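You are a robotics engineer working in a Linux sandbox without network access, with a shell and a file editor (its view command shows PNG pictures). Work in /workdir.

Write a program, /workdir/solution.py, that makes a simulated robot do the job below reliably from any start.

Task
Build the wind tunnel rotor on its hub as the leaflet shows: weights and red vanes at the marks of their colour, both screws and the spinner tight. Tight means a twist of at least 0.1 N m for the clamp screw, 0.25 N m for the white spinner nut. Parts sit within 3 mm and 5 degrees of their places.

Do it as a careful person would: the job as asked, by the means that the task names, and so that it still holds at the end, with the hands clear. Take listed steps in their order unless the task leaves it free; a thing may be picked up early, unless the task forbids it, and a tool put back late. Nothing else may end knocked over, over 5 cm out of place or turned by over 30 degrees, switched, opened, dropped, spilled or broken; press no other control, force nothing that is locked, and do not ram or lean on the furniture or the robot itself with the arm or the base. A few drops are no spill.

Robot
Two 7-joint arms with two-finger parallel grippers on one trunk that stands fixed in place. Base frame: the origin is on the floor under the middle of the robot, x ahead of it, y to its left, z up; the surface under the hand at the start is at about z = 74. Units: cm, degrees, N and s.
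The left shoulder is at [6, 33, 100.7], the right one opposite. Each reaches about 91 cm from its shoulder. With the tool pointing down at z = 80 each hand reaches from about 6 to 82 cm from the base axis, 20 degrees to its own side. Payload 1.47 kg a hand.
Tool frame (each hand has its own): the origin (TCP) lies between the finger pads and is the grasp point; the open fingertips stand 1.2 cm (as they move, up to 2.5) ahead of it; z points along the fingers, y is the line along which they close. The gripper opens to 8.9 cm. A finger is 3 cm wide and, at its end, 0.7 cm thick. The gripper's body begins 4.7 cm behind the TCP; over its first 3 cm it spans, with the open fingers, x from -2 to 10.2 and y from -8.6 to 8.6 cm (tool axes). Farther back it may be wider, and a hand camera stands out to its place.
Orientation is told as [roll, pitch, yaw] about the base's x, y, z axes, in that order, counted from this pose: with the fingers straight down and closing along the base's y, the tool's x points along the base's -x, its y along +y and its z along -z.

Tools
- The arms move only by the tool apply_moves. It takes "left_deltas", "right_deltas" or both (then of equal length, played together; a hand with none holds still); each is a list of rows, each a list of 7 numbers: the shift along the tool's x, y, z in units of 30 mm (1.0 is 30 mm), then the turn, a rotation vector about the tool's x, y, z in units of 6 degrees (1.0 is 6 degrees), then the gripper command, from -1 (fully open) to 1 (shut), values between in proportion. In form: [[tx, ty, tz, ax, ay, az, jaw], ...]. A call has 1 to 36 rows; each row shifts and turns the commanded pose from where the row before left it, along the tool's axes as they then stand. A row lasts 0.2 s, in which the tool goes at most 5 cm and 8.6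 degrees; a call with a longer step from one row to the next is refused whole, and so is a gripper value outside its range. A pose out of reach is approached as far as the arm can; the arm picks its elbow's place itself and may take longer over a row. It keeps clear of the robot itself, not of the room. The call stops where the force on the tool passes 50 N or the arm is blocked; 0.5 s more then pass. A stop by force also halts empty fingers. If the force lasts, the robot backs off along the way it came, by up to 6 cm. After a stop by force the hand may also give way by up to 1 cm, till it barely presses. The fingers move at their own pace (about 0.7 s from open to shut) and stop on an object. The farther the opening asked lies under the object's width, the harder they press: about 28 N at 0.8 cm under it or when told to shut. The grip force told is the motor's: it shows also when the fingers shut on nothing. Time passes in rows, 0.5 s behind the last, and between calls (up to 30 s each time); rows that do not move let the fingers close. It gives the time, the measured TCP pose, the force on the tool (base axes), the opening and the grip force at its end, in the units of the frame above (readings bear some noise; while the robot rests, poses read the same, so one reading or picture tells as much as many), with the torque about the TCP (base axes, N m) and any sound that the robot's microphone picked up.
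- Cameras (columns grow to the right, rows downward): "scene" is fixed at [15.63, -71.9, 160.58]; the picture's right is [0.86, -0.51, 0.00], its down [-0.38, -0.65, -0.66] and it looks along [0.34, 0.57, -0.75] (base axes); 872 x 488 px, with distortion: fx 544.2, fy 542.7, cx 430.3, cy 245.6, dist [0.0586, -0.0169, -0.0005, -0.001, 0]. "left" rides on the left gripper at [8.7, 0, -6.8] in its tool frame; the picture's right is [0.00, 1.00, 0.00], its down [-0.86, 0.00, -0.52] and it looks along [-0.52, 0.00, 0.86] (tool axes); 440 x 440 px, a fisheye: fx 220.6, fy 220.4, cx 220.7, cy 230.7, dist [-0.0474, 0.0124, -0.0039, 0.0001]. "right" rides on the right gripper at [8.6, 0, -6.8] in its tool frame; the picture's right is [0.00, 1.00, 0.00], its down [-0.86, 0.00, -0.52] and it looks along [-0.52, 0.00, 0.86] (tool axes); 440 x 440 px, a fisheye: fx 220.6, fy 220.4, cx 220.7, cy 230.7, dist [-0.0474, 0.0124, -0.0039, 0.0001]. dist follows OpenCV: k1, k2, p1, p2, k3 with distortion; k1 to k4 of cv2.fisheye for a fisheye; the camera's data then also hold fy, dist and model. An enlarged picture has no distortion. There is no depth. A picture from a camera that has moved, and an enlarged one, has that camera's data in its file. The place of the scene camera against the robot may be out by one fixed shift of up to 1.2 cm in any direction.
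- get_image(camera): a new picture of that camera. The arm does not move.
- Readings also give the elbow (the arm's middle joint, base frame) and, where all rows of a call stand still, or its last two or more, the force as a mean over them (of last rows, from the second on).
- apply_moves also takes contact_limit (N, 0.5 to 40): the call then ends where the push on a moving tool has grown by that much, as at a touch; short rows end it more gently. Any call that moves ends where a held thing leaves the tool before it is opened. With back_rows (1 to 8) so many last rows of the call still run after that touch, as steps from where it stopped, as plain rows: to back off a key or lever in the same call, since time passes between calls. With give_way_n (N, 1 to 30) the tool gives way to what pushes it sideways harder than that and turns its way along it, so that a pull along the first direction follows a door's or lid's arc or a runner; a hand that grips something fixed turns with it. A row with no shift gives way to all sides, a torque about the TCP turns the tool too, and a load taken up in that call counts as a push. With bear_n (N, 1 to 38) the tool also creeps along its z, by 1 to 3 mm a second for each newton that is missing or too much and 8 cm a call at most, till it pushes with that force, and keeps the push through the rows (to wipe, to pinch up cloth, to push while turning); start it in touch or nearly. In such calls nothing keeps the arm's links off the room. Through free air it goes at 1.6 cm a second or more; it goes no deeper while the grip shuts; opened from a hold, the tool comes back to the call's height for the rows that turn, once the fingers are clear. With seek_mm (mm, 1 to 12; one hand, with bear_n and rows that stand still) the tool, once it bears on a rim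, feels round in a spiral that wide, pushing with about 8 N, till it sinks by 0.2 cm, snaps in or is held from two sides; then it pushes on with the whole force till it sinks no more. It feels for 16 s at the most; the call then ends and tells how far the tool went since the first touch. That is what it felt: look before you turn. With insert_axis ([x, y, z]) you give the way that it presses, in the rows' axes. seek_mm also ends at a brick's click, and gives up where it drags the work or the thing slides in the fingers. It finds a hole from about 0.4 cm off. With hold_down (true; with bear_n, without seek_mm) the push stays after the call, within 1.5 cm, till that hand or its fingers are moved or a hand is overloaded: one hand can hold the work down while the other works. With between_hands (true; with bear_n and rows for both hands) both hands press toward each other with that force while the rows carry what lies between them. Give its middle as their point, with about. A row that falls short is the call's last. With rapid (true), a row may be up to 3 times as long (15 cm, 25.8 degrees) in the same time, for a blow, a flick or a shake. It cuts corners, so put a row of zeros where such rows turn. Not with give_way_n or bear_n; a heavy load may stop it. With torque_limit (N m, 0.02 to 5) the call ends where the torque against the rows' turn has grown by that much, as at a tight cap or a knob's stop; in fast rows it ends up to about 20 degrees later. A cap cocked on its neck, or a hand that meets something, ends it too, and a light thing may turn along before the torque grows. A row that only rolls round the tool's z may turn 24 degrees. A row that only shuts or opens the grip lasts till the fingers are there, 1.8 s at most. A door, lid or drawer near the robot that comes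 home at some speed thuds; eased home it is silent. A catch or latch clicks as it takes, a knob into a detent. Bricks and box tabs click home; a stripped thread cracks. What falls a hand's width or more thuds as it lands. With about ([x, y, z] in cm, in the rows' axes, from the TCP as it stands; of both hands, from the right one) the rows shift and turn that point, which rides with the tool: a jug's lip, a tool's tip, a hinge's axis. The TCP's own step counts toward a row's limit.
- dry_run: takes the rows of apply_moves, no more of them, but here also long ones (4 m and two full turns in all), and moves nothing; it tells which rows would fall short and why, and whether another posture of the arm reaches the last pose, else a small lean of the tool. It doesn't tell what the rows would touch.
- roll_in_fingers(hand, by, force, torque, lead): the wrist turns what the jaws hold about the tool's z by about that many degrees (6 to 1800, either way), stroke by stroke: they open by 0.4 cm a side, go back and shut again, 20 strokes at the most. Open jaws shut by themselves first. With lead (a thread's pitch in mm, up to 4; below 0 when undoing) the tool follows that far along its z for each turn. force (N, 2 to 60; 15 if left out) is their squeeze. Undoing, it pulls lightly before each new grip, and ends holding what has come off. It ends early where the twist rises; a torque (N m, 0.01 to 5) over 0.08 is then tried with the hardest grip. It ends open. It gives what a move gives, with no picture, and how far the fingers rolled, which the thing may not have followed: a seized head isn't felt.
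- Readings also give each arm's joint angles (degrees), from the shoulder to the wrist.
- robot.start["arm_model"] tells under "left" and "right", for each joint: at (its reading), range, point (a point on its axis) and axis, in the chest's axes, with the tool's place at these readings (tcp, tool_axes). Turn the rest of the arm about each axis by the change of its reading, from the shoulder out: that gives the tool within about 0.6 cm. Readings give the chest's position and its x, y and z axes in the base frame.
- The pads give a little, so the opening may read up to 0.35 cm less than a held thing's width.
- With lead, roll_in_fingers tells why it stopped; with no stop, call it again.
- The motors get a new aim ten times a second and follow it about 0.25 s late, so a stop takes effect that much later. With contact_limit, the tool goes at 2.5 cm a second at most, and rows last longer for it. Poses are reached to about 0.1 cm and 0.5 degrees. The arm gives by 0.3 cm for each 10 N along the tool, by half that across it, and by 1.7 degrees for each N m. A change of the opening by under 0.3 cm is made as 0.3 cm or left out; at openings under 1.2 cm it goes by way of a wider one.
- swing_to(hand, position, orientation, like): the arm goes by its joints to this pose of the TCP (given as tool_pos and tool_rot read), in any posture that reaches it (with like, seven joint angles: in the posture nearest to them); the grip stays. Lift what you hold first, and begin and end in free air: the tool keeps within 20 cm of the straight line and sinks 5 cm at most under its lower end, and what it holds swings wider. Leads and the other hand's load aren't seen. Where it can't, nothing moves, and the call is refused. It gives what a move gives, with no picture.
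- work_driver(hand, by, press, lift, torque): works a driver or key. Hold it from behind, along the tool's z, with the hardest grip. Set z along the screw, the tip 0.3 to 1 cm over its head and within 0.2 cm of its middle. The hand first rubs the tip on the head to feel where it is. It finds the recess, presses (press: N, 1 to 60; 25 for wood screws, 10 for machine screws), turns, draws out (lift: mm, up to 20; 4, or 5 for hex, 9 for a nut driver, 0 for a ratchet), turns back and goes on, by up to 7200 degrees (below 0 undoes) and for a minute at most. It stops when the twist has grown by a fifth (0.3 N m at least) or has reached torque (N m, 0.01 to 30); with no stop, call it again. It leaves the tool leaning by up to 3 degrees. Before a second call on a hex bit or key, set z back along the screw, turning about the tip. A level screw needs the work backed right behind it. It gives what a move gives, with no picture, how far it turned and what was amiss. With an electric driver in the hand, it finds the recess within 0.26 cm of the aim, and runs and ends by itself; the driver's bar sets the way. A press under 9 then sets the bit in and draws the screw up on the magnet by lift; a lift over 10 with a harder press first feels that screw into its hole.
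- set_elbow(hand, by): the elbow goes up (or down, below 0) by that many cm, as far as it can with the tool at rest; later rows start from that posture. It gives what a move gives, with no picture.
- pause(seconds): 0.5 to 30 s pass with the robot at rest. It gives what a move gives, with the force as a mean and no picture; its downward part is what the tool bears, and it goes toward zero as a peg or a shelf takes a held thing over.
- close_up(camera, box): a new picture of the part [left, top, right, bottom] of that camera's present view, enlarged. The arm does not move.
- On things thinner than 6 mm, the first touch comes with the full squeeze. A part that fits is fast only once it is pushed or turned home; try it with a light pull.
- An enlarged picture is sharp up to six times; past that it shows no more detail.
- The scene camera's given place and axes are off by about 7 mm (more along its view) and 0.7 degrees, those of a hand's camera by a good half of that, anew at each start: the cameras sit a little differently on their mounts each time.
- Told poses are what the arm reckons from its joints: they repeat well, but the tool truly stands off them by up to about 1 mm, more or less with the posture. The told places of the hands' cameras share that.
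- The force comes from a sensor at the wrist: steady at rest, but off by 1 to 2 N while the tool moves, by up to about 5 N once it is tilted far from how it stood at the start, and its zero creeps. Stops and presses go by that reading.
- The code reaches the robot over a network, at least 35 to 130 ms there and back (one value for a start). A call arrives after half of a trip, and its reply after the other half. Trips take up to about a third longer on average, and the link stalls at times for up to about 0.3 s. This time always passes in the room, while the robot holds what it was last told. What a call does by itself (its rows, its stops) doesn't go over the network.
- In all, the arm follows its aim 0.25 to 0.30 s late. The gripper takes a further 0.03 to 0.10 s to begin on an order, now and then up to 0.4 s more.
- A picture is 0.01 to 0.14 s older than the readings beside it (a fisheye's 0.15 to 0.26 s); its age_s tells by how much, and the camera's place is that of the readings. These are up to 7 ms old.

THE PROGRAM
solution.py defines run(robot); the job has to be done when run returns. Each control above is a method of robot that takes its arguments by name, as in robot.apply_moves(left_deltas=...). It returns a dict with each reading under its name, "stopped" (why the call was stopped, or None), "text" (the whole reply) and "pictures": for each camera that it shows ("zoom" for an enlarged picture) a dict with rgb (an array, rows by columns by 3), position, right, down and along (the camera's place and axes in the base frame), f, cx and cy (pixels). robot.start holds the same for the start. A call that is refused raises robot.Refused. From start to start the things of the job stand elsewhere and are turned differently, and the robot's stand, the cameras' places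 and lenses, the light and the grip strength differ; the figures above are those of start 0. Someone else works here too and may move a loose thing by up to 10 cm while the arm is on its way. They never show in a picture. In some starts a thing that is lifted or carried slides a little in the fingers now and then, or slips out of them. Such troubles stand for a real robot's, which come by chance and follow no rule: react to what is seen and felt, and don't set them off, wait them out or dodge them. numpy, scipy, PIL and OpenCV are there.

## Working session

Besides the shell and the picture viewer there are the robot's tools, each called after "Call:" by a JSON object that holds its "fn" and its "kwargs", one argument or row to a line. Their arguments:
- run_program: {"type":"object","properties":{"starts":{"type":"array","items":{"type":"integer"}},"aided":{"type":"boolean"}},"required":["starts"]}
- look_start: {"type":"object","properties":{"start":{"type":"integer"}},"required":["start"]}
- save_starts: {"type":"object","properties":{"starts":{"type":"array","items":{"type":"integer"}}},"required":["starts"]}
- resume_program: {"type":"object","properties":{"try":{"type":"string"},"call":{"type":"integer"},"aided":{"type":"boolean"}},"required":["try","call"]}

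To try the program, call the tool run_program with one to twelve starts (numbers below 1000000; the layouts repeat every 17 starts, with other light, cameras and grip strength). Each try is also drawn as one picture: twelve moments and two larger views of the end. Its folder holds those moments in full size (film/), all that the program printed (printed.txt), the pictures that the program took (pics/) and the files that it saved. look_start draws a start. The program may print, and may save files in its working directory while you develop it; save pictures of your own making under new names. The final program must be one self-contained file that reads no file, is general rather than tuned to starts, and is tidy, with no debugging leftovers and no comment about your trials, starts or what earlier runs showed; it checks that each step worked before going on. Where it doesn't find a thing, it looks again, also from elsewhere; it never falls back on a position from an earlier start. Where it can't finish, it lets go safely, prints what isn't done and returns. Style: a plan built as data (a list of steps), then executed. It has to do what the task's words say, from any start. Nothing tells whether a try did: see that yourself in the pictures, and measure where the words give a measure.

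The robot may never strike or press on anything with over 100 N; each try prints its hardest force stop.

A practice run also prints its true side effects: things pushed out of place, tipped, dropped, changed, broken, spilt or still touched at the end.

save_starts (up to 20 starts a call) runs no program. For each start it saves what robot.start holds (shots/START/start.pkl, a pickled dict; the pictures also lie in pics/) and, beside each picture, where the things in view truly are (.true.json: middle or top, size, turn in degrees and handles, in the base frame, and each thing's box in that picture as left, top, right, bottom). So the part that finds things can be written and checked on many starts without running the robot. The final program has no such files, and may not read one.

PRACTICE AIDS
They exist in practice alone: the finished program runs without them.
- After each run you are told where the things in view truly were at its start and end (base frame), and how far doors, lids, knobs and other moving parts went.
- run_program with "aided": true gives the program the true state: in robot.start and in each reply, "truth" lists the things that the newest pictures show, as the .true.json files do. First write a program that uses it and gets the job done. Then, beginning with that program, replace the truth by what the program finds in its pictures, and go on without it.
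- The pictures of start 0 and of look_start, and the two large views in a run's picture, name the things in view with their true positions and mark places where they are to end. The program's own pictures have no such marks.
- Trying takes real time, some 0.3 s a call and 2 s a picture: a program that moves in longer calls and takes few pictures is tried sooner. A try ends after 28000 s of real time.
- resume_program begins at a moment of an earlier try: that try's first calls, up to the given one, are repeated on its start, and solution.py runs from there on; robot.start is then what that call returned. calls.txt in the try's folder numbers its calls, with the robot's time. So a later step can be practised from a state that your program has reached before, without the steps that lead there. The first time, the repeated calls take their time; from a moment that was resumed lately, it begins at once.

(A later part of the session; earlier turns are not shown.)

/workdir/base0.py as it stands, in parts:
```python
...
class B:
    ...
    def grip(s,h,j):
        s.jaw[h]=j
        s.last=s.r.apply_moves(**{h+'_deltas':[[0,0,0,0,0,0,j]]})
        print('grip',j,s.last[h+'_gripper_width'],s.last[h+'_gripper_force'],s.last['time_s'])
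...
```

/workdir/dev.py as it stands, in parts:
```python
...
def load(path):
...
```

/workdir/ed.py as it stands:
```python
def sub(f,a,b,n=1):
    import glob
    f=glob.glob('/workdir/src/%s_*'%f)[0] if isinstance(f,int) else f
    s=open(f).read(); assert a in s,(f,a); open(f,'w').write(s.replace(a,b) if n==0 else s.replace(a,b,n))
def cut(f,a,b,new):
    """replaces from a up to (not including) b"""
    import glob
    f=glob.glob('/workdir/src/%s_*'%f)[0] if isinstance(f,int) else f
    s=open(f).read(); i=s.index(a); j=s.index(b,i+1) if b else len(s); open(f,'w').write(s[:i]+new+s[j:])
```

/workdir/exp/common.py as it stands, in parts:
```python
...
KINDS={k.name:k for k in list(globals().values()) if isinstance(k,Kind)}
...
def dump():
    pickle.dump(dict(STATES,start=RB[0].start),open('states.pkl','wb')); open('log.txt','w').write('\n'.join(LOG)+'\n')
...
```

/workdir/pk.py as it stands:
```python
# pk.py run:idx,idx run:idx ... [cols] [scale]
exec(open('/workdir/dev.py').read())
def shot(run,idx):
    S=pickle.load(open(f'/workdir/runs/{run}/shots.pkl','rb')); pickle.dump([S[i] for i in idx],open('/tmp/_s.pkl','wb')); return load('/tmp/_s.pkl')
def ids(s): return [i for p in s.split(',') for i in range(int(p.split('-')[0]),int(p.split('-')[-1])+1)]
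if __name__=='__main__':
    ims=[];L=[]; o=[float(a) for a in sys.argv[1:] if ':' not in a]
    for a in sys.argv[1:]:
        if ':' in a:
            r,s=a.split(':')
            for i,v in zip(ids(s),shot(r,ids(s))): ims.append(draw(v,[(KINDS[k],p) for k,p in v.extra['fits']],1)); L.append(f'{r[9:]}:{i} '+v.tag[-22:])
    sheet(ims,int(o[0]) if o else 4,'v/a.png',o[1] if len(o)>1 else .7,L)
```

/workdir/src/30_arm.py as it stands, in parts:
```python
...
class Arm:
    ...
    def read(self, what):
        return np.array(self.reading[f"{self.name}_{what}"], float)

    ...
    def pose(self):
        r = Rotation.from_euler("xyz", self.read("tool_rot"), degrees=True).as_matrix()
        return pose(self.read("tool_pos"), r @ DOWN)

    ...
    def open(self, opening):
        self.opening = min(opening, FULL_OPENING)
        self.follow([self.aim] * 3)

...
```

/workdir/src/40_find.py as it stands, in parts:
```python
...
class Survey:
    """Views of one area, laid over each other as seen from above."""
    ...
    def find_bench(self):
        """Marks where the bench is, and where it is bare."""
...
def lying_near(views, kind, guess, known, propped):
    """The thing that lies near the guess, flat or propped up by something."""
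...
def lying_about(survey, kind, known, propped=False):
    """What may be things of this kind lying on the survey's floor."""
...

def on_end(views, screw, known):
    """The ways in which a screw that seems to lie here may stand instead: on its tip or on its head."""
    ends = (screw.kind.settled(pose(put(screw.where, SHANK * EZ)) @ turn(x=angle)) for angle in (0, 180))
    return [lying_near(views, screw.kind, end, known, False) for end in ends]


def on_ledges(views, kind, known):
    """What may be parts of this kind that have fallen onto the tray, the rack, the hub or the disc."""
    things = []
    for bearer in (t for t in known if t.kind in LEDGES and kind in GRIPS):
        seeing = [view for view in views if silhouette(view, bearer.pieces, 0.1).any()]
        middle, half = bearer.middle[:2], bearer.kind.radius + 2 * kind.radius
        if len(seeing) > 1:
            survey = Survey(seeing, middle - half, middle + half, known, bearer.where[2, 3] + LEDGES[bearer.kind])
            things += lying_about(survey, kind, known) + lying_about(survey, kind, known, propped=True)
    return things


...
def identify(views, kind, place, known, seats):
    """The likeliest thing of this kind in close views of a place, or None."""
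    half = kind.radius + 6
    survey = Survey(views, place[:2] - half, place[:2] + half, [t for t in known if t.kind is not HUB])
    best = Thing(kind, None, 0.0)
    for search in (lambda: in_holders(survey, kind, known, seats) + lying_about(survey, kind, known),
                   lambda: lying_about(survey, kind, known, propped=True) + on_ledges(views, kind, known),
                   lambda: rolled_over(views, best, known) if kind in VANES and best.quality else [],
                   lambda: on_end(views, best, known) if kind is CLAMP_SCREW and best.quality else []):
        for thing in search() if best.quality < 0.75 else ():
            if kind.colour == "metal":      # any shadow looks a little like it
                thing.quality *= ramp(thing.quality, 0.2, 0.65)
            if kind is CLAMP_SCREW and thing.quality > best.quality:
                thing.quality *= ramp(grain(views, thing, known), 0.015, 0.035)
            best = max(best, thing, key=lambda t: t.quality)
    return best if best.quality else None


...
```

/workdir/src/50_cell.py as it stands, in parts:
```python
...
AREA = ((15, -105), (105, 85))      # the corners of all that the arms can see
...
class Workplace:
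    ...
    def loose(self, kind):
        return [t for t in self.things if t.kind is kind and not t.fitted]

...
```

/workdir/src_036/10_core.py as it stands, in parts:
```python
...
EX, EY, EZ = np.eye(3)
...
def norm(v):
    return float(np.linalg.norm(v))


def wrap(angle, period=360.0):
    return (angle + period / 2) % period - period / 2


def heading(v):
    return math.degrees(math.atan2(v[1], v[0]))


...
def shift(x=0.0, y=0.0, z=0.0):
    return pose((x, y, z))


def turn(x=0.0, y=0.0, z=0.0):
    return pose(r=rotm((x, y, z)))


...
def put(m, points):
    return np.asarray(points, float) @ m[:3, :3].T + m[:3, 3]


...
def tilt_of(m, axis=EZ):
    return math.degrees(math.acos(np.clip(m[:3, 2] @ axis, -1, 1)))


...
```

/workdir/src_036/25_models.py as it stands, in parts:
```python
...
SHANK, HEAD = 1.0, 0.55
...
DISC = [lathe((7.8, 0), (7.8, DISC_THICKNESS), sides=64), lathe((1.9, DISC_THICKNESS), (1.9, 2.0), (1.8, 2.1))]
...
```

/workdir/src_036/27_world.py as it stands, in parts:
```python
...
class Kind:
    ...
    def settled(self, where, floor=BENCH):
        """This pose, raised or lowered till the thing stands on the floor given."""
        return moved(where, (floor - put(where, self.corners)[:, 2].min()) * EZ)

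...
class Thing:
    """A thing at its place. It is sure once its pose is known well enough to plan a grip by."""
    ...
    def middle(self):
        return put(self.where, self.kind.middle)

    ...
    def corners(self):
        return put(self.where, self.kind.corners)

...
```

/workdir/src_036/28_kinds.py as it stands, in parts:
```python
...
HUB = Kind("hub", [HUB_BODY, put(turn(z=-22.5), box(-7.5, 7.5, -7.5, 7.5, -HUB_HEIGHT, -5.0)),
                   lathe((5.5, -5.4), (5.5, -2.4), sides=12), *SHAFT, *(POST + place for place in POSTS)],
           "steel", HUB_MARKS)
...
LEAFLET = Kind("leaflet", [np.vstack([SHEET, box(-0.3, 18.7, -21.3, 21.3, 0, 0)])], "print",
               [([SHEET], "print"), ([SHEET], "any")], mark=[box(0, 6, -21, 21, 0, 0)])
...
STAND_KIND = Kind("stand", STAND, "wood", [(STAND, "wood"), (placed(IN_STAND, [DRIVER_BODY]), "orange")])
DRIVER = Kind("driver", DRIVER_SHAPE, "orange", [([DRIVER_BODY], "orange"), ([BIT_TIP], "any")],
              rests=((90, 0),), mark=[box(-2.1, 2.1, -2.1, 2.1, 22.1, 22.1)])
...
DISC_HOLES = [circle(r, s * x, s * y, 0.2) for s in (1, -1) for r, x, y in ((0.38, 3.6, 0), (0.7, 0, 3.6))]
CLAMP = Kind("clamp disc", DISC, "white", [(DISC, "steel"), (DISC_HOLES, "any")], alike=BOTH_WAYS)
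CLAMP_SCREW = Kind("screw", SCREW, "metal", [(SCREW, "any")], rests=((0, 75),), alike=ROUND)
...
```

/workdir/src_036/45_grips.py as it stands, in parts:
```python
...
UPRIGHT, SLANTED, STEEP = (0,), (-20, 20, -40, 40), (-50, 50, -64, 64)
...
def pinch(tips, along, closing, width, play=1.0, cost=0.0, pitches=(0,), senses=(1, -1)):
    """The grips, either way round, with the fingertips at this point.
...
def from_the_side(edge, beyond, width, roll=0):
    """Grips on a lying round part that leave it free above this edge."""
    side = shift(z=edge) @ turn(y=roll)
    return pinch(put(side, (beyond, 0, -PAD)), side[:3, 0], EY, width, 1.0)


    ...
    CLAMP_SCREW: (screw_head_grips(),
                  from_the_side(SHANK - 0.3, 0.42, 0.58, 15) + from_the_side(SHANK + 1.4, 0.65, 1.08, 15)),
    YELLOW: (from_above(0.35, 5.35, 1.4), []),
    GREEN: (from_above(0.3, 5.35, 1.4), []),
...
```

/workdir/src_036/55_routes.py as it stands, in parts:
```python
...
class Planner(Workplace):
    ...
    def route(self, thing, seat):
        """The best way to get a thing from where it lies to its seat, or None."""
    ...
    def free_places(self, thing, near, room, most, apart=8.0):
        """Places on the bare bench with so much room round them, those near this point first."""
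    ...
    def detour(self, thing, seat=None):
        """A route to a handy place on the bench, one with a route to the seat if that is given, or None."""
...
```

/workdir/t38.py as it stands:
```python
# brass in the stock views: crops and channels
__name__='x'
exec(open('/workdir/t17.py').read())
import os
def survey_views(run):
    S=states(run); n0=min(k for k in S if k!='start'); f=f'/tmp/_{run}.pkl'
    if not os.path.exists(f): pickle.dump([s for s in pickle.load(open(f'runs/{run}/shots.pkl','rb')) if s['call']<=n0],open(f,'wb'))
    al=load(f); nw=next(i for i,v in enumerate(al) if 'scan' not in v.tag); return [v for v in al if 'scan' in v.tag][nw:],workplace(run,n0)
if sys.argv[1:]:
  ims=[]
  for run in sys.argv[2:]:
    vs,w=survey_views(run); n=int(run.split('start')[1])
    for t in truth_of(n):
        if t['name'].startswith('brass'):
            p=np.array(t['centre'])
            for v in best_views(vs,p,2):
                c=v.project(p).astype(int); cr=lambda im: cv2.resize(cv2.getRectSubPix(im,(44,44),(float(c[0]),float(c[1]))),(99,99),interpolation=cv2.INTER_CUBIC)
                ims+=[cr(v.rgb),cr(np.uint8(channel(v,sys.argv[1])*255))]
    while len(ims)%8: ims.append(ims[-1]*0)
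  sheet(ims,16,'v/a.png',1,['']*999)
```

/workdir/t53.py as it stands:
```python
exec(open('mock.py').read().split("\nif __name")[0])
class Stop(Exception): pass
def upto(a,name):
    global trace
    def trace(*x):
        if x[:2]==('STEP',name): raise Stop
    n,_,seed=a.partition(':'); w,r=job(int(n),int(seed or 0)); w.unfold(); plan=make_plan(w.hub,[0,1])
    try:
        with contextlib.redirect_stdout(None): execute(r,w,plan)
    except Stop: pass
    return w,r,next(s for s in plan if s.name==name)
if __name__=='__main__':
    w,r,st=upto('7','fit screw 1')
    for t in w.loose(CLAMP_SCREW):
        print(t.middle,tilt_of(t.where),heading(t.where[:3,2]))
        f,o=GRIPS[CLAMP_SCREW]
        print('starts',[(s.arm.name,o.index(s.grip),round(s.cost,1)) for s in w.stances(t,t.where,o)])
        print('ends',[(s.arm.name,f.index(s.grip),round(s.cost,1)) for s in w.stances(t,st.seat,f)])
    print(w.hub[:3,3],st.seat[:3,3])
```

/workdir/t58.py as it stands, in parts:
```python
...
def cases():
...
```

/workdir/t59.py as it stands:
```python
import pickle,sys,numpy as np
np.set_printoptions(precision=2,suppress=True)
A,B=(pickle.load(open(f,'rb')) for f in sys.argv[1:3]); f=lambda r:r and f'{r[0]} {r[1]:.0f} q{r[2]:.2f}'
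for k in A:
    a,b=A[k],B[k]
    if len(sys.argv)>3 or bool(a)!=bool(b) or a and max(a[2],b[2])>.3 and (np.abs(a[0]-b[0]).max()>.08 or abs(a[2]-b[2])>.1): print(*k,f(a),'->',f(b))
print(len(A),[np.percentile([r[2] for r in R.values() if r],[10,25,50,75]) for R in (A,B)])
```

View /workdir/v/a.png

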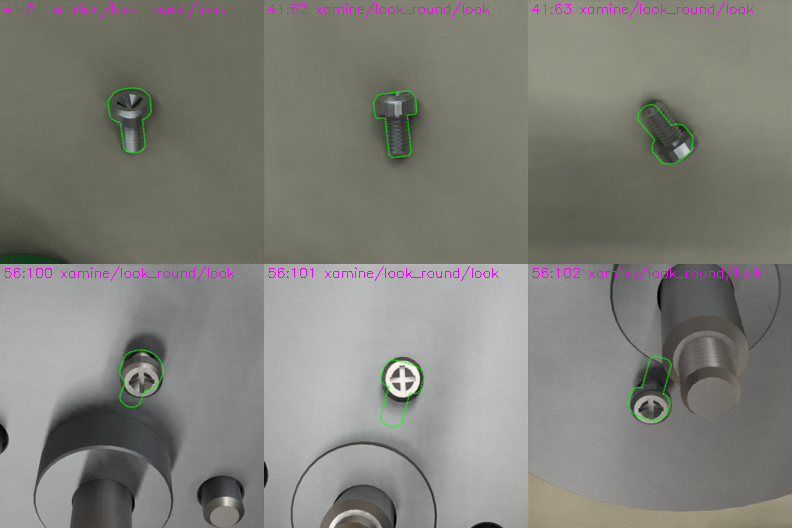

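```bash
cd /workdir; cat > /tmp/e.py <<'E'
from ed import *
cut(40,'def on_end(','def on_ledges(','''def tipped_over(views, screw, known):
    """The rarer ways in which a screw may rest at the same spot: on its tip, level or on its head."""
    neck = pose(put(screw.where, SHANK * EZ)) @ turn(z=heading(screw.where[:3, 2]))
    guesses = (screw.kind.settled(neck @ turn(y=tilt) @ shift(z=-SHANK), screw.corners[:, 2].min())
               for tilt in (0, 90, 180))
    return [lying_near(views, screw.kind, guess, known, False) for guess in guesses]


''')
sub(40,'on_end(views, best','tipped_over(views, best')
E
PYTHONPATH=. python3 /tmp/e.py; cat > t60.py <<'E'
exec(open('t58.py').read().split("\nif __name")[0])
C=cases(); to=tipped_over; tipped_over=lambda *a:[]
for run,p,k,place,s,T in C:
    if k=='screw' and run[:3]>'025':
        f='/tmp/_e%d.pkl'%os.getpid(); pickle.dump(s,open(f,'wb')); V=load(f); K=[Thing(KINDS[a],w) for a,w in T]
        b=identify(V,KINDS[k],place,K,[]); print(run,p,b and (round(tilt_of(b.where)),float(round(b.quality,2))), b and [float(round(t.quality,2)) for t in to(V,b,K)],flush=True)
E
OMP_NUM_THREADS=1 timeout 560 python3 t60.py; cat /tmp/bash_jobs.1000/4015d84ff569/stdout
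```

```text
026_start33 154 (75, 0.9) [0.66, 0.84, 0.8]
026_start33 159 (75, 0.88) [0.59, 0.81, 0.74]
026_start36 115 (75, 0.93) [0.68, 0.9, 0.81]
026_start37 105 (75, 0.83) [0.56, 0.79, 0.77]
026_start37 134 (75, 0.57) [0.51, 0.71, 0.63]
026_start38 143 (75, 0.22) [0.59, 0.6, 0.83]
026_start39 124 (75, 0.87) [0.53, 0.76, 0.72]
026_start40 114 (75, 0.89) [0.69, 0.85, 0.76]
026_start41 92 (75, 0.85) [0.65, 0.81, 0.8]
026_start41 135 (75, 0.9) [0.55, 0.81, 0.73]
026_start41 142 (75, 0.93) [0.59, 0.93, 0.67]
026_start42 89 (75, 0.87) [0.62, 0.79, 0.77]
026_start42 122 (75, 0.9) [0.52, 0.8, 0.76]
032_start48 89 (75, 0.97) [0.67, 0.82, 0.8]
032_start48 124 (75, 0.66) [0.6, 0.72, 0.76]
032_start48 131 (75, 0.8) [0.71, 0.81, 0.81]
032_start50 138 (75, 0.83) [0.59, 0.82, 0.73]
032_start50 143 (75, 0.81) [0.56, 0.74, 0.74]
032_start53 115 (75, 0.95) [0.64, 0.88, 0.71]
032_start54 109 (75, 0.82) [0.56, 0.81, 0.72]
032_start54 145 (75, 0.78) [0.48, 0.76, 0.78]
032_start54 150 None None
032_start54 156 (75, 0.92) [0.56, 0.84, 0.76]
036_start3 70 (75, 0.88) [0.59, 0.78, 0.63]
036_start3 78 (75, 0.85) [0.61, 0.73, 0.73]
036_start3 86 (75, 0.76) [0.53, 0.83, 0.74]
036_start3 91 (75, 0.55) [0.62, 0.82, 0.75]
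036_start3 96 (75, 0.91) [0.66, 0.8, 0.78]
036_start3 104 (75, 0.78) [0.55, 0.77, 0.73]
036_start41 64 (75, 0.77) [0.63, 0.68, 0.75]
036_start50 64 (75, 0.88) [0.56, 0.77, 0.7]
036_start50 72 (75, 0.78) [0.55, 0.78, 0.74]
036_start50 80 (75, 0.85) [0.59, 0.76, 0.75]
036_start56 64 (75, 0.94) [0.55, 0.8, 0.67]
036_start56 72 (75, 0.86) [0.58, 0.83, 0.77]
036_start56 77 (75, 0.84) [0.56, 0.83, 0.69]
036_start56 82 (75, 0.9) [0.53, 0.79, 0.72]
036_start56 90 (75, 0.89) [0.6, 0.82, 0.76]
036_start56 95 (75, 0.75) [0.56, 0.73, 0.67]
036_start56 103 (75, 0.54) [0.58, 0.72, 0.76]
036_start56 108 (75, 0.38) [0.66, 0.76, 0.83]
036_start56 113 (75, 0.57) [0.97, 0.58, 0.73]
036_start56 118 (75, 0.5) [0.97, 0.62, 0.69]
036_start56 124 (75, 0.42) [0.93, 0.58, 0.72]
036_start56 129 (75, 0.93) [0.58, 0.81, 0.69]
036_start56 137 (75, 0.8) [0.62, 0.79, 0.7]
036_start56 142 (75, 0.9) [0.56, 0.8, 0.78]
036_start67 62 (75, 0.96) [0.68, 0.84, 0.78]
036_start67 70 (75, 0.81) [0.67, 0.85, 0.79]
036_start67 78 (75, 0.83) [0.57, 0.83, 0.74]
036_start67 84 (75, 0.67) [0.66, 0.83, 0.82]
036_start67 92 (75, 0.79) [0.59, 0.75, 0.78]
036_start67 100 (75, 0.69) [0.55, 0.72, 0.85]
```

```bash
cd /workdir; cat > /tmp/e.py <<'E'
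from ed import *
cut(40,'def tipped_over(','def on_ledges(','''def on_end(views, screw, known):
    """The same screw standing on its tip or on its head, if one of these rare poses fits very well."""
    neck, floor = pose(put(screw.where, SHANK * EZ)), screw.corners[:, 2].min()
    things = (lying_near(views, screw.kind, screw.kind.settled(neck @ turn(y=tilt), floor), known, False)
              for tilt in (0, 180))
    return [thing for thing in things if thing.quality > 0.87]


''')
sub(40,'tipped_over(views, best','on_end(views, best')
E
PYTHONPATH=. python3 /tmp/e.py; cat > t61.py <<'E'
exec(open('t53.py').read().split("\nif __name")[0])
w,r,st=upto('7','fit screw 2')
t=w.loose(CLAMP_SCREW)[0]
for tilt in (0,180):
  for p in w.free_places(t,(50,10),4,4):
    t.where=CLAMP_SCREW.settled(pose(p)@turn(y=tilt)); t.sure=True; T=time.time()
    R=w.route(t,st.seat); D=None if R else w.detour(t,st.seat)
    print(tilt,p,bool(R),D and [(s.arm.name,round(tilt_of(s.where@s.grip.tool,-EZ)),round(tilt_of(e.where@e.grip.tool,-EZ)),s.grip.width) for s,e in D],round(time.time()-T))
E
OMP_NUM_THREADS=1 timeout 560 python3 t61.py; cat /tmp/bash_jobs.1000/4015d84ff569/stdout
```

```text
0 [48. 12. 74.] True None 1
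0 [53. 22. 74.] True None 1
0 [36.  5. 74.] True None 1
0 [36. 19. 74.] True None 1
180 [48. 12. 74.] False None 0
180 [53. 22. 74.] False None 0
180 [36.  5. 74.] False None 1
180 [36. 19. 74.] False None 0
```

```bash
cd /workdir; cat > /tmp/e.py <<'E'
from ed import *
sub(45,'''from_the_side(SHANK + 1.4, 0.65, 1.08, 15)),''','''from_the_side(SHANK + 1.4, 0.65, 1.08, 15)
                  + pinch((SHANK - 0.2) * EZ, EZ, EY, 0.58, 1.0, 2.0, SLANTED)),''')
E
PYTHONPATH=. python3 /tmp/e.py; sed -i 's/D=None if R else w.detour(t,st.seat)/D=R or w.detour(t,st.seat)/' t61.py; OMP_NUM_THREADS=1 timeout 560 python3 t61.py; cat /tmp/bash_jobs.1000/4015d84ff569/stdout; ls -la /tmp/*.pkl
```

```text
0 [48. 12. 74.] True [('right', 0, 0, 1.08)] 1
0 [53. 22. 74.] True [('left', 0, 0, 1.08)] 1
0 [36.  5. 74.] True [('left', 0, 0, 1.08)] 1
0 [36. 19. 74.] True [('right', 0, 0, 1.08)] 1
180 [48. 12. 74.] True [('left', 20, 80, 0.58), ('right', 80, 0, 1.08)] 2
180 [53. 22. 74.] True [('left', 20, 80, 0.58), ('right', 80, 0, 1.08)] 2
180 [36.  5. 74.] True [('left', 20, 80, 0.58), ('right', 80, 0, 1.08)] 2
180 [36. 19. 74.] True [('right', 20, 80, 0.58), ('left', 80, 0, 1.08)] 4
025_start17 114 clamp disc [60.03 21.07 75.21] 1 q0.77 -> [60.03 20.97 75.19] 1 q0.69
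025_start18 171 clamp disc [56.15 18.31 75.21] 0 q0.75 -> [56.15 18.28 75.05] 0 q0.65
025_start24 80 clamp disc [61.17 12.9  75.2 ] 1 q0.76 -> [61.19 12.81 75.21] 1 q0.67
025_start24 143 clamp disc [56.13 36.9  75.25] 1 q0.84 -> [56.14 37.01 75.19] 1 q0.72
025_start30 80 clamp disc [63.08 14.01 75.27] 1 q0.81 -> [63.05 13.94 75.05] 0 q0.76
025_start30 112 clamp disc [62.08 17.08 75.27] 1 q0.84 -> [62.07 17.01 75.17] 1 q0.81
026_start33 92 clamp disc [57.78 19.69 75.13] 1 q0.75 -> [57.76 19.62 75.05] 0 q0.76
026_start33 101 clamp disc [66.46 20.1  75.13] 1 q0.78 -> [66.45 20.16 75.05] 0 q0.74
026_start33 148 clamp disc [53.04 29.08 75.15] 0 q0.75 -> [53.05 29.03 75.05] 0 q0.77
026_start35 117 clamp disc [56.13 18.26 75.18] 0 q0.76 -> [56.13 18.25 75.05] 0 q0.75
026_start37 128 clamp disc [48.99 22.02 75.33] 0 q0.81 -> [48.9  22.02 75.29] 1 q0.64
026_start38 66 clamp disc [63.76  2.58 75.21] 1 q0.75 -> [63.74  2.51 75.05] 0 q0.68
026_start41 82 clamp disc [61.1  12.91 75.29] 0 q0.75 -> [61.13 12.87 75.31] 1 q0.64
026_start42 116 clamp disc [82.32 19.31 75.05] 0 q0.68 -> [82.38 19.25 75.13] 1 q0.74
032_start45 102 clamp disc [71.86 31.45 75.15] 1 q0.74 -> [71.88 31.49 75.05] 0 q0.76
032_start46 75 clamp disc [ 69.44 -12.33  75.2 ] 1 q0.78 -> [ 69.43 -12.23  75.23] 1 q0.70
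032_start47 216 clamp disc [62.16 17.08 75.19] 0 q0.76 -> [62.16 17.04 75.05] 0 q0.70
032_start48 118 clamp disc [66.72 19.64 75.17] 1 q0.76 -> [66.7  19.59 75.05] 0 q0.75
032_start49 110 clamp disc [59.66 16.84 75.29] 0 q0.87 -> [59.64 16.78 75.23] 1 q0.77
032_start53 75 clamp disc [66.29 24.56 75.18] 0 q0.72 -> [66.28 24.55 75.05] 0 q0.72
032_start54 94 clamp disc [54.44  5.68 75.15] 0 q0.77 -> [54.44  5.68 75.05] 0 q0.76
036_start41 58 clamp disc [61.08 12.84 75.15] 1 q0.77 -> [61.1  12.87 75.05] 0 q0.74
036_start50 58 clamp disc [57.81 19.63 75.17] 1 q0.74 -> [57.79 19.57 75.05] 0 q0.69
036_start56 58 clamp disc [72.63  5.37 75.22] 1 q0.89 -> [72.61  5.27 75.16] 1 q0.78
70 [array([0.74, 0.76, 0.78, 0.81]), array([0.69, 0.71, 0.75, 0.78])]
-rw-r--r-- 1 agent agent 3497779 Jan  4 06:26 /tmp/_024_start11.pkl
-rw-r--r-- 1 agent agent 2733528 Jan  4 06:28 /tmp/_024_start15.pkl
-rw-r--r-- 1 agent agent 2836060 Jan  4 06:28 /tmp/_024_start16.pkl
-rw-r--r-- 1 agent agent 2430813 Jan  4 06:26 /tmp/_024_start2.pkl
-rw-r--r-- 1 agent agent 3472890 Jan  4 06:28 /tmp/_024_start3.pkl
-rw-r--r-- 1 agent agent 3834349 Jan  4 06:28 /tmp/_024_start5.pkl
-rw-r--r-- 1 agent agent 3844628 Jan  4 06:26 /tmp/_024_start6.pkl
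-rw-r--r-- 1 agent agent 2585205 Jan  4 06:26 /tmp/_024_start7.pkl
-rw-r--r-- 1 agent agent 3580113 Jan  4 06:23 /tmp/_025_start17.pkl
-rw-r--r-- 1 agent agent 3819895 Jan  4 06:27 /tmp/_025_start18.pkl
-rw-r--r-- 1 agent agent 3500762 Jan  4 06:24 /tmp/_025_start19.pkl
-rw-r--r-- 1 agent agent 3599395 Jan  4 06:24 /tmp/_025_start22.pkl
-rw-r--r-- 1 agent agent 3560054 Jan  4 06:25 /tmp/_025_start23.pkl
-rw-r--r-- 1 agent agent 3331704 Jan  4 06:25 /tmp/_025_start24.pkl
-rw-r--r-- 1 agent agent 3116618 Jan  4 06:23 /tmp/_025_start25.pkl
-rw-r--r-- 1 agent agent 3555142 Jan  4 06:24 /tmp/_025_start26.pkl
-rw-r--r-- 1 agent agent 3369159 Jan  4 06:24 /tmp/_025_start27.pkl
-rw-r--r-- 1 agent agent 3977568 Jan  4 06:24 /tmp/_025_start29.pkl
-rw-r--r-- 1 agent agent 3016295 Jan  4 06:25 /tmp/_025_start30.pkl
-rw-r--r-- 1 agent agent 3385424 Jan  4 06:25 /tmp/_025_start31.pkl
-rw-r--r-- 1 agent agent  159829 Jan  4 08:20 /tmp/_e.pkl
-rw-r--r-- 1 agent agent  245023 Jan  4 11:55 /tmp/_e32346.pkl
-rw-r--r-- 1 agent agent  241526 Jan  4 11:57 /tmp/_e32350.pkl
-rw-r--r-- 1 agent agent  245023 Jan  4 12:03 /tmp/_e32351.pkl
-rw-r--r-- 1 agent agent  197366 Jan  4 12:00 /tmp/_e32623.pkl
-rw-r--r-- 1 agent agent  241526 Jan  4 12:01 /tmp/_e32692.pkl
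-rw-r--r-- 1 agent agent  275934 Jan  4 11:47 /tmp/_h.pkl
-rw-r--r-- 1 agent agent  143701 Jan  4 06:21 /tmp/_h2.pkl
-rw-r--r-- 1 agent agent  209154 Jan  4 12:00 /tmp/_s.pkl
-rw-r--r-- 1 agent agent    7871 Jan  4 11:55 /tmp/c0.pkl
-rw-r--r-- 1 agent agent    7871 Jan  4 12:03 /tmp/c1.pkl
-rw-r--r-- 1 agent agent   14415 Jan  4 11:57 /tmp/s0.pkl
```

```bash
cd /workdir; cat t57.py; echo; cat t56.py; grep -n "clamp\|load\|TROUBLE" runs/036_start59/log.txt | grep -v '^ *#' | cut -c1-160 | head -40
```

```text
exec(open('t56.py').read().split("\nif __name")[0])
ims=[]; TOP=[circle(7.8,z=DISC_THICKNESS),DISC[1]]
for run,n,p,s,v,prev in cases():
    if len(s)<3: continue
    pickle.dump(s,open('/tmp/_h.pkl','wb')); vs=load('/tmp/_h.pkl'); a=vs[-1]
    nom=a.tool@inv(prev['tool'])@prev['fits'][-1][1]; r=inv(a.tool)@nom; r[1,3]=0; nom=a.tool@r
    w=workplace(run,max(k for k in states(run) if k!='start' and k<=n))
    hide=[Thing(hand(3.8),a.tool)]+[t for t in w.things if t.kind is not CLAMP]; F0=CLAMP.features
    if '22' in run: ims+=[draw(x,[(CLAMP,nom)],1) for x in vs[1:]]+[np.uint8(channel(x,'steel')*255) for x in vs[1:]]
    for F in (F0,[(DISC,'any'),(DISC_HOLES,'any')],[(TOP,'steel'),(DISC_HOLES,'any')],[(TOP,'steel'),(DISC,'any'),(DISC_HOLES,'any')]):
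        CLAMP.features=F; w,sh=in_fingers(a,vs[1],CLAMP,nom,hide); print(run,(inv(a.tool)@w-r)[:3,3],a.tool[:3,:3].T@rotv(w@inv(nom)),round(sh,2))
        if '22' in run and len(F)==3: ims+=[draw(x,[(CLAMP,w)],1) for x in vs[1:]]
    CLAMP.features=F0
sheet(ims,3,'v/a.png',.8)

# disc load checks replayed
exec(open('pk.py').read().split("if __name")[0])
import re,os
def cases():
    if os.path.exists('data/dl.pkl'): return pickle.load(open('data/dl.pkl','rb'))
    out=[]
    for f in sorted(sum((glob.glob(f'runs/{r}_*/log.txt') for r in ('024','025','026','032','036')),[])):
        kind=None; S=None
        for l in open(f):
            m=re.match(r'\[(\d+) .*? p(\d+)\] (.*)',l)
            if not m: continue
            n,p,t=m.groups(); p=int(p)
            if t.startswith('route'): kind=t.split()[1]
            if kind=='clamp' and t.startswith('load'):
                v=[float(x) for x in re.findall(r'-?\d+\.\d*',t)]; S=S or pickle.load(open(f[:-7]+'shots.pkl','rb'))
                if t.startswith('load '): out.append([f.split('/')[1],int(n),p,[S[p-1]],v,S[p-2]])
                else: out[-1][3]+=S[p-2:p]
    pickle.dump(out,open('data/dl.pkl','wb')); return out
np.set_printoptions(precision=2)
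if __name__=='__main__':
  for run,n,p,s,v,prev in cases():
    pickle.dump(s,open('/tmp/_h.pkl','wb')); vs=load('/tmp/_h.pkl'); a=vs[0]
    if not prev['fits'] or 'sight' not in prev['tag']: continue
    nom=a.tool@inv(prev['tool'])@prev['fits'][-1][1]; r=inv(a.tool)@nom; r[1,3]=0; nom=a.tool@r
    pitch=tilt_of(a.tool,-EZ); out=''
    for F in (CLAMP.features,[(DISC,'any'),(DISC_HOLES,'any')]):
        w,sh=fit([a],F,nom,(.08,.05,.1,0,0,2),.2,.5,(),a.tool[:3,:3]); out+=f' | {(inv(a.tool)@w-r)[:3,3]} {sh:.2f}'
    if pitch>10 or len(s)>1 or v[4]<.7: print(run,p,'%2.0f'%pitch,len(s),v[4],out)
114:[152 240s r239 p45] stock stand:0.70 drive:1.00 leafl:0.48 clamp:0.72 rack:0.66 tray:0.66 yello:0.76 green:1.00 red v:0.95 red v:0.93 black:0.84 black:0.80 
126:[160 289s r271 p48] load [-0.08  0.01 -0.02] 0.00 0.97
175:[201 362s r341 p51] load [-0.04  0.01 -0.08] 0.00 1.00
210:[231 406s r383 p51] STEP fit clamp disc 1
218:[241 424s r401 p54] examined clamp disc [82.34 19.42 75.05] [ 0.01 -0.17  0.16] 0.48 0.76
219:[241 424s r401 p54] route clamp disc [82.35 19.25 75.21] [('left', 3.8, 12.1)]
221:[243 432s r407 p55] sight clamp disc [-0.03 -0.04] 0.29 0.74
224:[245 436s r410 p56] sight clamp disc [ 0.09 -0.15] 0.35 0.67
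230:[250 453s r428 p57] load [-0.07  0.01 -0.23] 0.16 0.26
234:[255 460s r439 p59] load2 [-0.6   0.16  0.47] 10.25 0.41 1
238:[258 469s r447 p59] insert clamp disc 5.38 [ 3.  -0.3 -4.2] [0.14 0.03]
241:[260 476s r456 p59] insert clamp disc 1.30 [ 0.7  0.1 -2.2] [ 0.58 -0.  ]
244:[262 482s r463 p59] insert clamp disc 0.11 [ 0.4  0.5 -2.4] [0.64 0.09]
250:[267 497s r473 p59] TROUBLE fit clamp disc 1 the right arm met something on its way
253:[269 500s r475 p59] STEP fit clamp disc 1
254:[269 500s r476 p59] examined clamp disc [ 52.42 -27.12  83.11]
325:[369 648s r611 p90] TROUBLE fit clamp disc 1 no clamp disc is to be seen
326:[369 648s r611 p90] STEP fit clamp disc 1
399:[471 823s r784 p121] TROUBLE fit clamp disc 1 no clamp disc is to be seen
473:[574 1005s r934 p152] STEP fit clamp disc 1
545:[675 1177s r1066 p183] TROUBLE fit clamp disc 1 no clamp disc is to be seen
546:[675 1177s r1066 p183] STEP fit clamp disc 1
619:[777 1348s r1206 p214] TROUBLE fit clamp disc 1 no clamp disc is to be seen
620:[777 1348s r1206 p214] STEP fit clamp disc 1
692:[878 1528s r1349 p245] TROUBLE fit clamp disc 1 no clamp disc is to be seen
693:[878 1528s r1349 p245] STEP fit clamp disc 1
766:[980 1706s r1488 p276] TROUBLE fit clamp disc 1 no clamp disc is to be seen
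837:[1080 1870s r1622 p307] STEP fit clamp disc 1
909:[1181 2043s r1774 p338] TROUBLE fit clamp disc 1 no clamp disc is to be seen
910:[1181 2043s r1774 p338] STEP fit clamp disc 1
983:[ ('TROUBLE', 'fit clamp disc 1', Lost('no clamp disc is to be seen'))
```

```bash
cd /workdir; sed -i "s/for F in (F0,.*/for F in (F0,[(DISC,'any'),(DISC_HOLES,'any')],[(DISC,'steel'),(DISC,'any'),(DISC_HOLES,'any')]):/" t57.py; (OMP_NUM_THREADS=1 timeout 560 python3 t58.py screw,dowel,blue,brass,yellow,green,spinner /tmp/s1.pkl; python3 t59.py /tmp/s0.pkl /tmp/s1.pkl > /tmp/s.txt) & OMP_NUM_THREADS=1 timeout 500 python3 t57.py; wait; cat /tmp/s.txt
```

```text
025_start22 [ 1.79 -0.01 -0.65] [ 0.37 31.44 -1.39] 0.42
025_start22 [ 1.9   0.22 -0.67] [ 0.18 32.02 -0.58] 0.48
025_start22 [ 1.93  0.14 -0.77] [-0.04 32.14  0.14] 0.43
026_start41 [ 0.07 -0.    0.44] [-0.01  0.26 -4.  ] 0.74
026_start41 [ 0.04 -0.03  0.46] [-0.33  0.65 -3.69] 0.8
026_start41 [0.06 0.   0.43] [-0.03  0.28 -4.07] 0.69
036_start59 [-0.36  0.05  0.26] [-0.38 -8.73 -3.4 ] 0.42
036_start59 [-0.09 -0.03  0.09] [-0.03 -5.27  0.06] 0.75
036_start59 [0.13 0.25 0.07] [-0.27 -6.81 -2.33] 0.51
025_start25 145 yellow ring [45.07 -0.13 75.  ] 1 q0.70 -> [45.06 -0.15 74.9 ] 0 q0.67
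025_start31 91 brass weight [41.53 24.27 75.49] 0 q0.63 -> [41.52 24.32 75.4 ] 0 q0.56
026_start37 57 brass weight [27.83 15.45 75.57] 1 q0.65 -> [27.85 15.48 75.4 ] 0 q0.48
032_start46 135 yellow ring [41.08 -9.04 75.  ] 2 q0.72 -> [41.06 -9.05 74.9 ] 0 q0.62
032_start48 124 screw [37.96 -1.07 74.17] 90 q0.71 -> [37.92 -1.08 74.46] 75 q0.66
032_start49 54 brass weight [45.02  3.76 75.49] 1 q0.77 -> [44.99  3.78 75.4 ] 0 q0.67
036_start3 91 screw [48.37 20.61 74.32] 79 q0.58 -> [48.36 20.52 74.46] 75 q0.55
036_start56 113 screw [ 47.56 -28.85  74.91] 62 q0.59 -> [ 47.59 -29.08  74.78] 0 q0.95
036_start56 118 screw [ 47.56 -28.8   74.92] 64 q0.52 -> [ 47.59 -29.06  74.78] 0 q0.96
036_start56 124 screw [ 47.6  -29.31  74.85] 66 q0.60 -> [ 47.59 -29.07  74.78] 0 q0.92
142 [array([0.3 , 0.7 , 0.81, 0.88]), array([0.3 , 0.69, 0.82, 0.89])]
```

```bash
cd /workdir; head -1 t2[0-9].py t3[0-9].py t4[0-9].py t5[0-5].py | grep -v '^$' | paste - - | cut -c1-150; cat t52.py; cat top.py | head -30
```

```text
==> t20.py <==	exec(open('/workdir/dev.py').read())
==> t21.py <==	exec(open('/workdir/dev.py').read())
==> t22.py <==	import re
==> t23.py <==	import re,glob
==> t24.py <==	import re
==> t25.py <==	# coverage of random placements: t25.py kindname n [seed]
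==> t26.py <==	exec(open('t11.py').read().split("if __name")[0])
==> t27.py <==	exec(open('/workdir/pk.py').read().split("if __name")[0])
==> t28.py <==	exec(open('dev.py').read())
==> t29.py <==	# crops of the scan pictures round a place, with a colour channel
==> t30.py <==	# the poses of the wide scan
==> t31.py <==	exec(open('mock.py').read().split("if __name__=='__main__'")[0])
==> t32.py <==	exec(open('mock.py').read().split("if __name__=='__main__'")[0])
==> t33.py <==	# collect the examine calls of runs -> data/exam.pkl
==> t34.py <==	exec(open('dev.py').read())
==> t35.py <==	# collect in-hand view pairs -> data/inhand.pkl
==> t36.py <==	# replay of examine calls
==> t37.py <==	exec(open('dev.py').read())
==> t38.py <==	# brass in the stock views: crops and channels
==> t39.py <==	import sys; runs=sys.argv[1:]; sys.argv=['x']
==> t40.py <==	import sys; A=sys.argv[1:]; __name__='x'
==> t41.py <==	import sys; A=sys.argv[1:]; __name__='x'
==> t42.py <==	import sys; A=sys.argv[1:]; __name__='x'
==> t43.py <==	__name__='x'
==> t44.py <==	import re,glob,sys,collections
==> t45.py <==	import re,glob,sys,collections
==> t46.py <==	import re,glob,sys
==> t47.py <==	import re,glob,sys
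==> t48.py <==	# screw hand-over fits replayed
==> t49.py <==	exec(open('t48.py').read().split("\nif __name")[0])
==> t50.py <==	import re,glob,sys
==> t51.py <==	exec(open('dev.py').read())
==> t52.py <==	exec(open('mock.py').read().split("\nif __name")[0])
==> t53.py <==	exec(open('mock.py').read().split("\nif __name")[0])
==> t54.py <==	exec(open('dev.py').read())
==> t55.py <==	exec(open('dev.py').read())
exec(open('mock.py').read().split("\nif __name")[0])
def trace(*a):
    if a[0] in('STEP','TROUBLE','no clear way','route','HIT'): LOG.append(a); print('%.0f'%(time.time()-T0),*a,file=sys.stderr,flush=True)
T0=time.time(); play(sys.argv[1])
# top.py RUN [call] : top view of the model
exec(open('/workdir/dev.py').read())
def top(w,sc=7,low=(20,-65),high=(100,50),extra=()):
    im=np.full((int((high[0]-low[0])*sc),int((high[1]-low[1])*sc),3),225,np.uint8)
    C=dict(red=(220,40,40),black=(30,30,30),blue=(40,80,220),yellow=(220,190,20),green=(30,160,60),wood=(200,150,90),orange=(255,120,0),metal=(120,0,120))
    P=[(p[:,2].max(),p,C.get(t.kind.colour,(160,160,170))) for t in [*w.things,*extra] for p in t.pieces]
    for _,p,c in sorted(P,key=lambda x:x[0]):
        px=np.c_[high[1]-p[:,1],high[0]-p[:,0]]*sc; h=np.int32(px[hull_of(px)]); cv2.fillConvexPoly(im,h,c); cv2.polylines(im,[h],True,(255,255,255),1)
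    return im
if __name__=='__main__':
    ims=[]
    for a in sys.argv[1:]:
        r,_,n=a.partition('@'); ims.append(top(workplace(r,int(n) if n else None),6,high=(100,20)))
    sheet(ims,3,'v/a.png',1,sys.argv[1:])
```

```bash
cd /workdir; cat t39.py; echo; cat t40.py; echo; cat dev.py; cat t11.py | head -20
```

```text
import sys; runs=sys.argv[1:]; sys.argv=['x']
exec(open('/workdir/t38.py').read())
for run in runs:
    vs,w=survey_views(run); n=int(run.split('start')[1]); Sv=Survey(vs,*AREA); out=[]
    T=[(t['name'],np.array(t['centre'])) for t in truth_of(n)]+[('screw',t.middle) for t in w.things if t.kind is CLAMP_SCREW]
    for k in (DOWEL,CLAMP_SCREW):
        kn=[t for t in w.things if t.kind is not k]
        for t in in_holders(Sv,k,kn):
            real=any(norm((c-t.middle)[:2])<1 for nm,c in T)
            out.append(f"{k.name[0]}{'+' if real else '-'}{t.quality:.2f}")
    print(run,*out)

import sys; A=sys.argv[1:]; __name__='x'
exec(open('mock.py').read())
for a in A:
    n,_,seed=a.partition(':'); w,r=job(int(n),int(seed or 0)); w.unfold(); plan=make_plan(w.hub,[0,1])
    for s in plan:
        if s.action is Job.fit_part:
            t=w.loose(s.kind)[0]; t.where=s.seat.copy(); t.fitted=True
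    t=w.loose(NUT)[0]; seat=plan[-1].seat
    print(a,t.middle,t.where[:3,2],w.hub[:3,3])
    grips=sum(GRIPS[NUT],SPARE_GRIPS[NUT])
    st=w.stances(t,t.where,grips)
    print([(s.arm.name,round(s.cost,1),s.grip.cost,round(tilt_of(s.where@s.grip.tool,-EZ))) for s in st])
    for s in st[:6]:
        e=list(itertools.islice(w.lay_downs(t,s.arm,s.grip,(45,0)),6)); print(len(e),[x.where[:3,3] for x in e[:2]])
    T=time.time(); print(w.detour(t,seat) is not None,time.time()-T)
    T=time.time(); r=w.route(t,seat); print('route',r and desc(r),time.time()-T)

import glob,pickle,sys
for _f in sorted(glob.glob('/workdir/src/*.py')): exec(compile(open(_f).read(),_f,'exec'))
yaw_of=lambda m:heading(m[:3,0])
from scipy.optimize import least_squares
np.set_printoptions(precision=3,suppress=True,linewidth=150)
def load(path):
    out=[]
    for s in pickle.load(open(path,'rb')):
        t=s['told']
        v=View(dict(rgb=cv2.imdecode(s['png'],1),right=t[:3,0],down=t[:3,1],along=t[:3,2],position=t[:3,3],f=s['f'][0],fy=s['f'][1],cx=s['centre'][0],cy=s['centre'][1],model=s['model'],dist=s['dist']))
        v.tag=s['tag']; v.tool=s['tool']; v.hand=s['hand']; v.mount=s['mount']; v.width=s['width']; v.q=s['q']; v.extra=s
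        if s.get('fix') is not None: v.correct(s['fix'])
        if 'balance' in s: v.balance=s['balance']; v.fingers=placed(v.tool,finger_pieces(v.width)+[PALM])
        out.append(v)
    return out
def sheet(ims,nc,out,sc=1,labels=None):
    ims=[cv2.resize(np.ascontiguousarray(i),None,fx=sc,fy=sc,interpolation=cv2.INTER_AREA if sc<1 else cv2.INTER_CUBIC) for i in ims]
    ims=[cv2.cvtColor(i,cv2.COLOR_GRAY2RGB) if i.ndim==2 else i for i in ims]
    for k,i in enumerate(ims): cv2.putText(i,str(k if labels is None else labels[k]),(3,13),0,0.45,(255,0,255),1)
    H=max(i.shape[0] for i in ims); W=max(i.shape[1] for i in ims)
    ims=[cv2.copyMakeBorder(i,0,H-i.shape[0],0,W-i.shape[1],0) for i in ims]
    while len(ims)%nc: ims.append(np.zeros_like(ims[0]))
    cv2.imwrite(out,np.vstack([np.hstack(ims[i:i+nc]) for i in range(0,len(ims),nc)])[:,:,::-1])
class Fake:
    def __init__(s,n): s.start=pickle.load(open(f'/workdir/shots/{n}/start.pkl','rb'))
def survey_of(n,tag='survey'):
    al=load(f'/workdir/data/s{n}.pkl')
    for h in ('left','right'):
        b=white_balance([v for v in al if v.hand==h and v.tag.startswith('survey')])
        for v in al:
            if v.hand==h: v.balance=b; v.fingers=placed(v.tool,finger_pieces(v.width)+[PALM])
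    return [v for v in al if v.tag.startswith(tag)]
import json,time
def truth_of(n):
    T={}
    for f in glob.glob(f'/workdir/shots/{n%17}/pics/*.true.json'):
        for t in json.load(open(f))['things']: T[tuple(t['centre'])]=t
    return list(T.values())
KINDS={k.name:k for k in globals().values() if isinstance(k,Kind)}
def draw(v,things,sc=2,col=(0,255,0),feat=True):
    im=cv2.resize(v.rgb,None,fx=sc,fy=sc,interpolation=cv2.INTER_CUBIC)
    for k,w in things:
        for shape,_ in (k.features if feat else [(k.shape,0)]):
            p,_=outline(v,shape,w,3.0)
            for q in v.project(put(w,p)):
                if v.shows(q): cv2.circle(im,tuple(np.int32(((q+.5)*sc-.5)*4)),2,col,-1,cv2.LINE_AA,2)
    return im
def world_of(n): return [Thing(KINDS[a],b) for a,b in pickle.load(open(f'/workdir/data/w{n}.pkl','rb'))]

def trace(*a): print(*a)
def note(*a): pass
def states(run): return pickle.load(open(f'/workdir/runs/{run}/states.pkl','rb'))
def workplace(run,n=None,cls=None):
    S=states(run); r=Fake(0); r.start=S.pop('start'); s=S[n or max(S)]; w=(cls or globals().get('Job',Workplace))(r)
    src=open('/workdir/exp/common.py').read(); exec(src[src.index('def restore'):src.index('STATES={}')],globals()); restore(w,s); return w
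def show(run,idx,nc=4,out='v/a.png',sc=1):
    vs=load(f'/workdir/runs/{run}/shots.pkl'); idx=[i for i in idx if i<len(vs)]
    sheet([draw(vs[i],[(KINDS[k],p) for k,p in vs[i].extra['fits']],1) for i in idx],nc,out,sc,['%d %s'%(i,vs[i].tag[-30:]) for i in idx])
exec(open('dev.py').read())
def seats():
    S={BLUE_WEIGHT:[pose(p-1.6*EZ) for p in HUB_RINGS[:2]],BRASS_WEIGHT:[pose(p-1.6*EZ) for p in HUB_RINGS[2:]],DOWEL:[pose(ray(a,3.6)-1.6*EZ) for a in (-22.5,157.5)],
    RED_VANE:[turn(z=a)@shift(x=6.8) for a in (0,180)],BLACK_VANE:[turn(z=a)@shift(x=6.8) for a in (45,90,135,225,270,315)],CLAMP:[turn(z=67.5)@shift(z=1.4)],
    CLAMP_SCREW:[pose(ray(a,3.6)+1.22*EZ) for a in (67.5,247.5)],DRIVER:[pose(ray(67.5,3.6)+2.75*EZ)],YELLOW:[shift(z=3.5)],GREEN:[shift(z=5.3)],NUT:[shift(z=6.6)]}
    return S
def cell(n):
    w=Job(Fake(n)); w.things=world_of(n); w.things[0].fitted=True
    for a in w.arms: w.hub=a.hub=w.things[0].where
    import os
    D={1:(85,-52,25),8:(48,-73,80),12:(47,-76,88),6:(60,-53,15),13:(70,-47,45)}
    for t in w.things:
        if n in D and t.kind in (DRIVER,STAND_KIND): t.where=pose((*D[n][:2],74))@turn(z=D[n][2])@(IN_STAND if t.kind is DRIVER else np.eye(4))
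    f=f'data/b{n}.pkl'
    if not os.path.exists(f):
        S=Survey(survey_of(n),*AREA).find_bench(); pickle.dump((S.low,S.bare,S.bench),open(f,'wb'))
    w.survey=Survey.__new__(Survey); w.survey.low,w.survey.bare,w.survey.bench=pickle.load(open(f,'rb'))
    return w
def desc(r):
    s=r[0][0]; t=tilt_of(s.where@s.grip.tool,-EZ)
```

```bash
cd /workdir; cat > t62.py <<'E'
# the disc in the stock views, by two sets of features
import sys; runs=sys.argv[1:]; sys.argv=['x']
exec(open('/workdir/t38.py').read())
for run in runs:
    vs,w=survey_views(run); out=[]; kn=[t for t in w.things if t.kind in (HUB,LEAFLET,STAND_KIND,DRIVER)]
    for F in ([(DISC,'steel'),(DISC_HOLES,'any')],[(DISC,'any'),(DISC_HOLES,'any')]):
        CLAMP.features=F; Sv=Survey(vs,*AREA,kn).find_bench(); L=sorted(lying_about(Sv,CLAMP,kn),key=lambda t:-t.quality)
        o=next((t for t in L if norm(t.middle-L[0].middle)>2),None)
        out.append(f'{L[0].middle[:2]} {wrap(heading(L[0].where[:3,0]),180):.0f} q{L[0].quality:.2f} next {o and round(o.quality,2)}')
    print(run,*out,flush=True)
E
export OMP_NUM_THREADS=1; timeout 560 python3 t62.py 032_start{44,45,46,47,48,49} 026_start{33,35,37} & timeout 560 python3 t62.py 032_start{50,51,52,53,54,55} 026_start{39,41,42}; wait
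```

```text
032_start50 [57.795 19.546] -41 q1.00 next None [57.78  19.529] -41 q0.91 next None
032_start44 [61.416 12.517] 35 q0.96 next None [61.408 12.529] 34 q0.85 next None
032_start45 [71.886 31.505] 4 q0.92 next None [71.883 31.434] 5 q0.88 next None
032_start51 [61.381 15.466] 8 q0.90 next None [61.378 15.48 ] 7 q0.84 next None
032_start46 [ 69.41  -12.273] 2 q0.93 next None [ 69.383 -12.315] 2 q0.76 next None
032_start52 [56.157 18.276] -70 q1.00 next None [56.12  18.247] -70 q0.92 next None
032_start53 [66.377 24.491] -65 q0.83 next None [66.437 24.528] -64 q0.85 next None
032_start47 [63.192 14.146] 77 q0.95 next None [63.27  14.123] 77 q0.84 next None
032_start54 [54.57   5.748] 19 q0.97 next None [54.547  5.751] 19 q0.91 next None
032_start48 [66.659 19.611] -69 q0.99 next None [66.676 19.599] -69 q0.84 next None
032_start49 [59.656 16.874] 88 q0.94 next None [59.661 16.883] 88 q0.85 next None
032_start55 [63.69   2.555] -1 q0.96 next None [63.781  2.563] -1 q0.79 next None
026_start33 [57.734 19.614] -41 q0.99 next None [57.705 19.61 ] -41 q0.89 next None
026_start39 [72.665  5.493] 77 q0.94 next None [72.725  5.507] 77 q0.84 next None
026_start35 [56.145 18.294] -70 q0.99 next None [56.106 18.257] -70 q0.87 next None
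026_start41 [61.084 12.97 ] 10 q0.91 next None [61.069 13.012] 10 q0.90 next None
026_start42 [82.377 19.4  ] 28 q0.98 next None [82.461 19.365] 28 q0.93 next None
026_start37 [54.326  5.709] 18 q0.68 next None [54.389  5.764] 18 q0.73 next None
```

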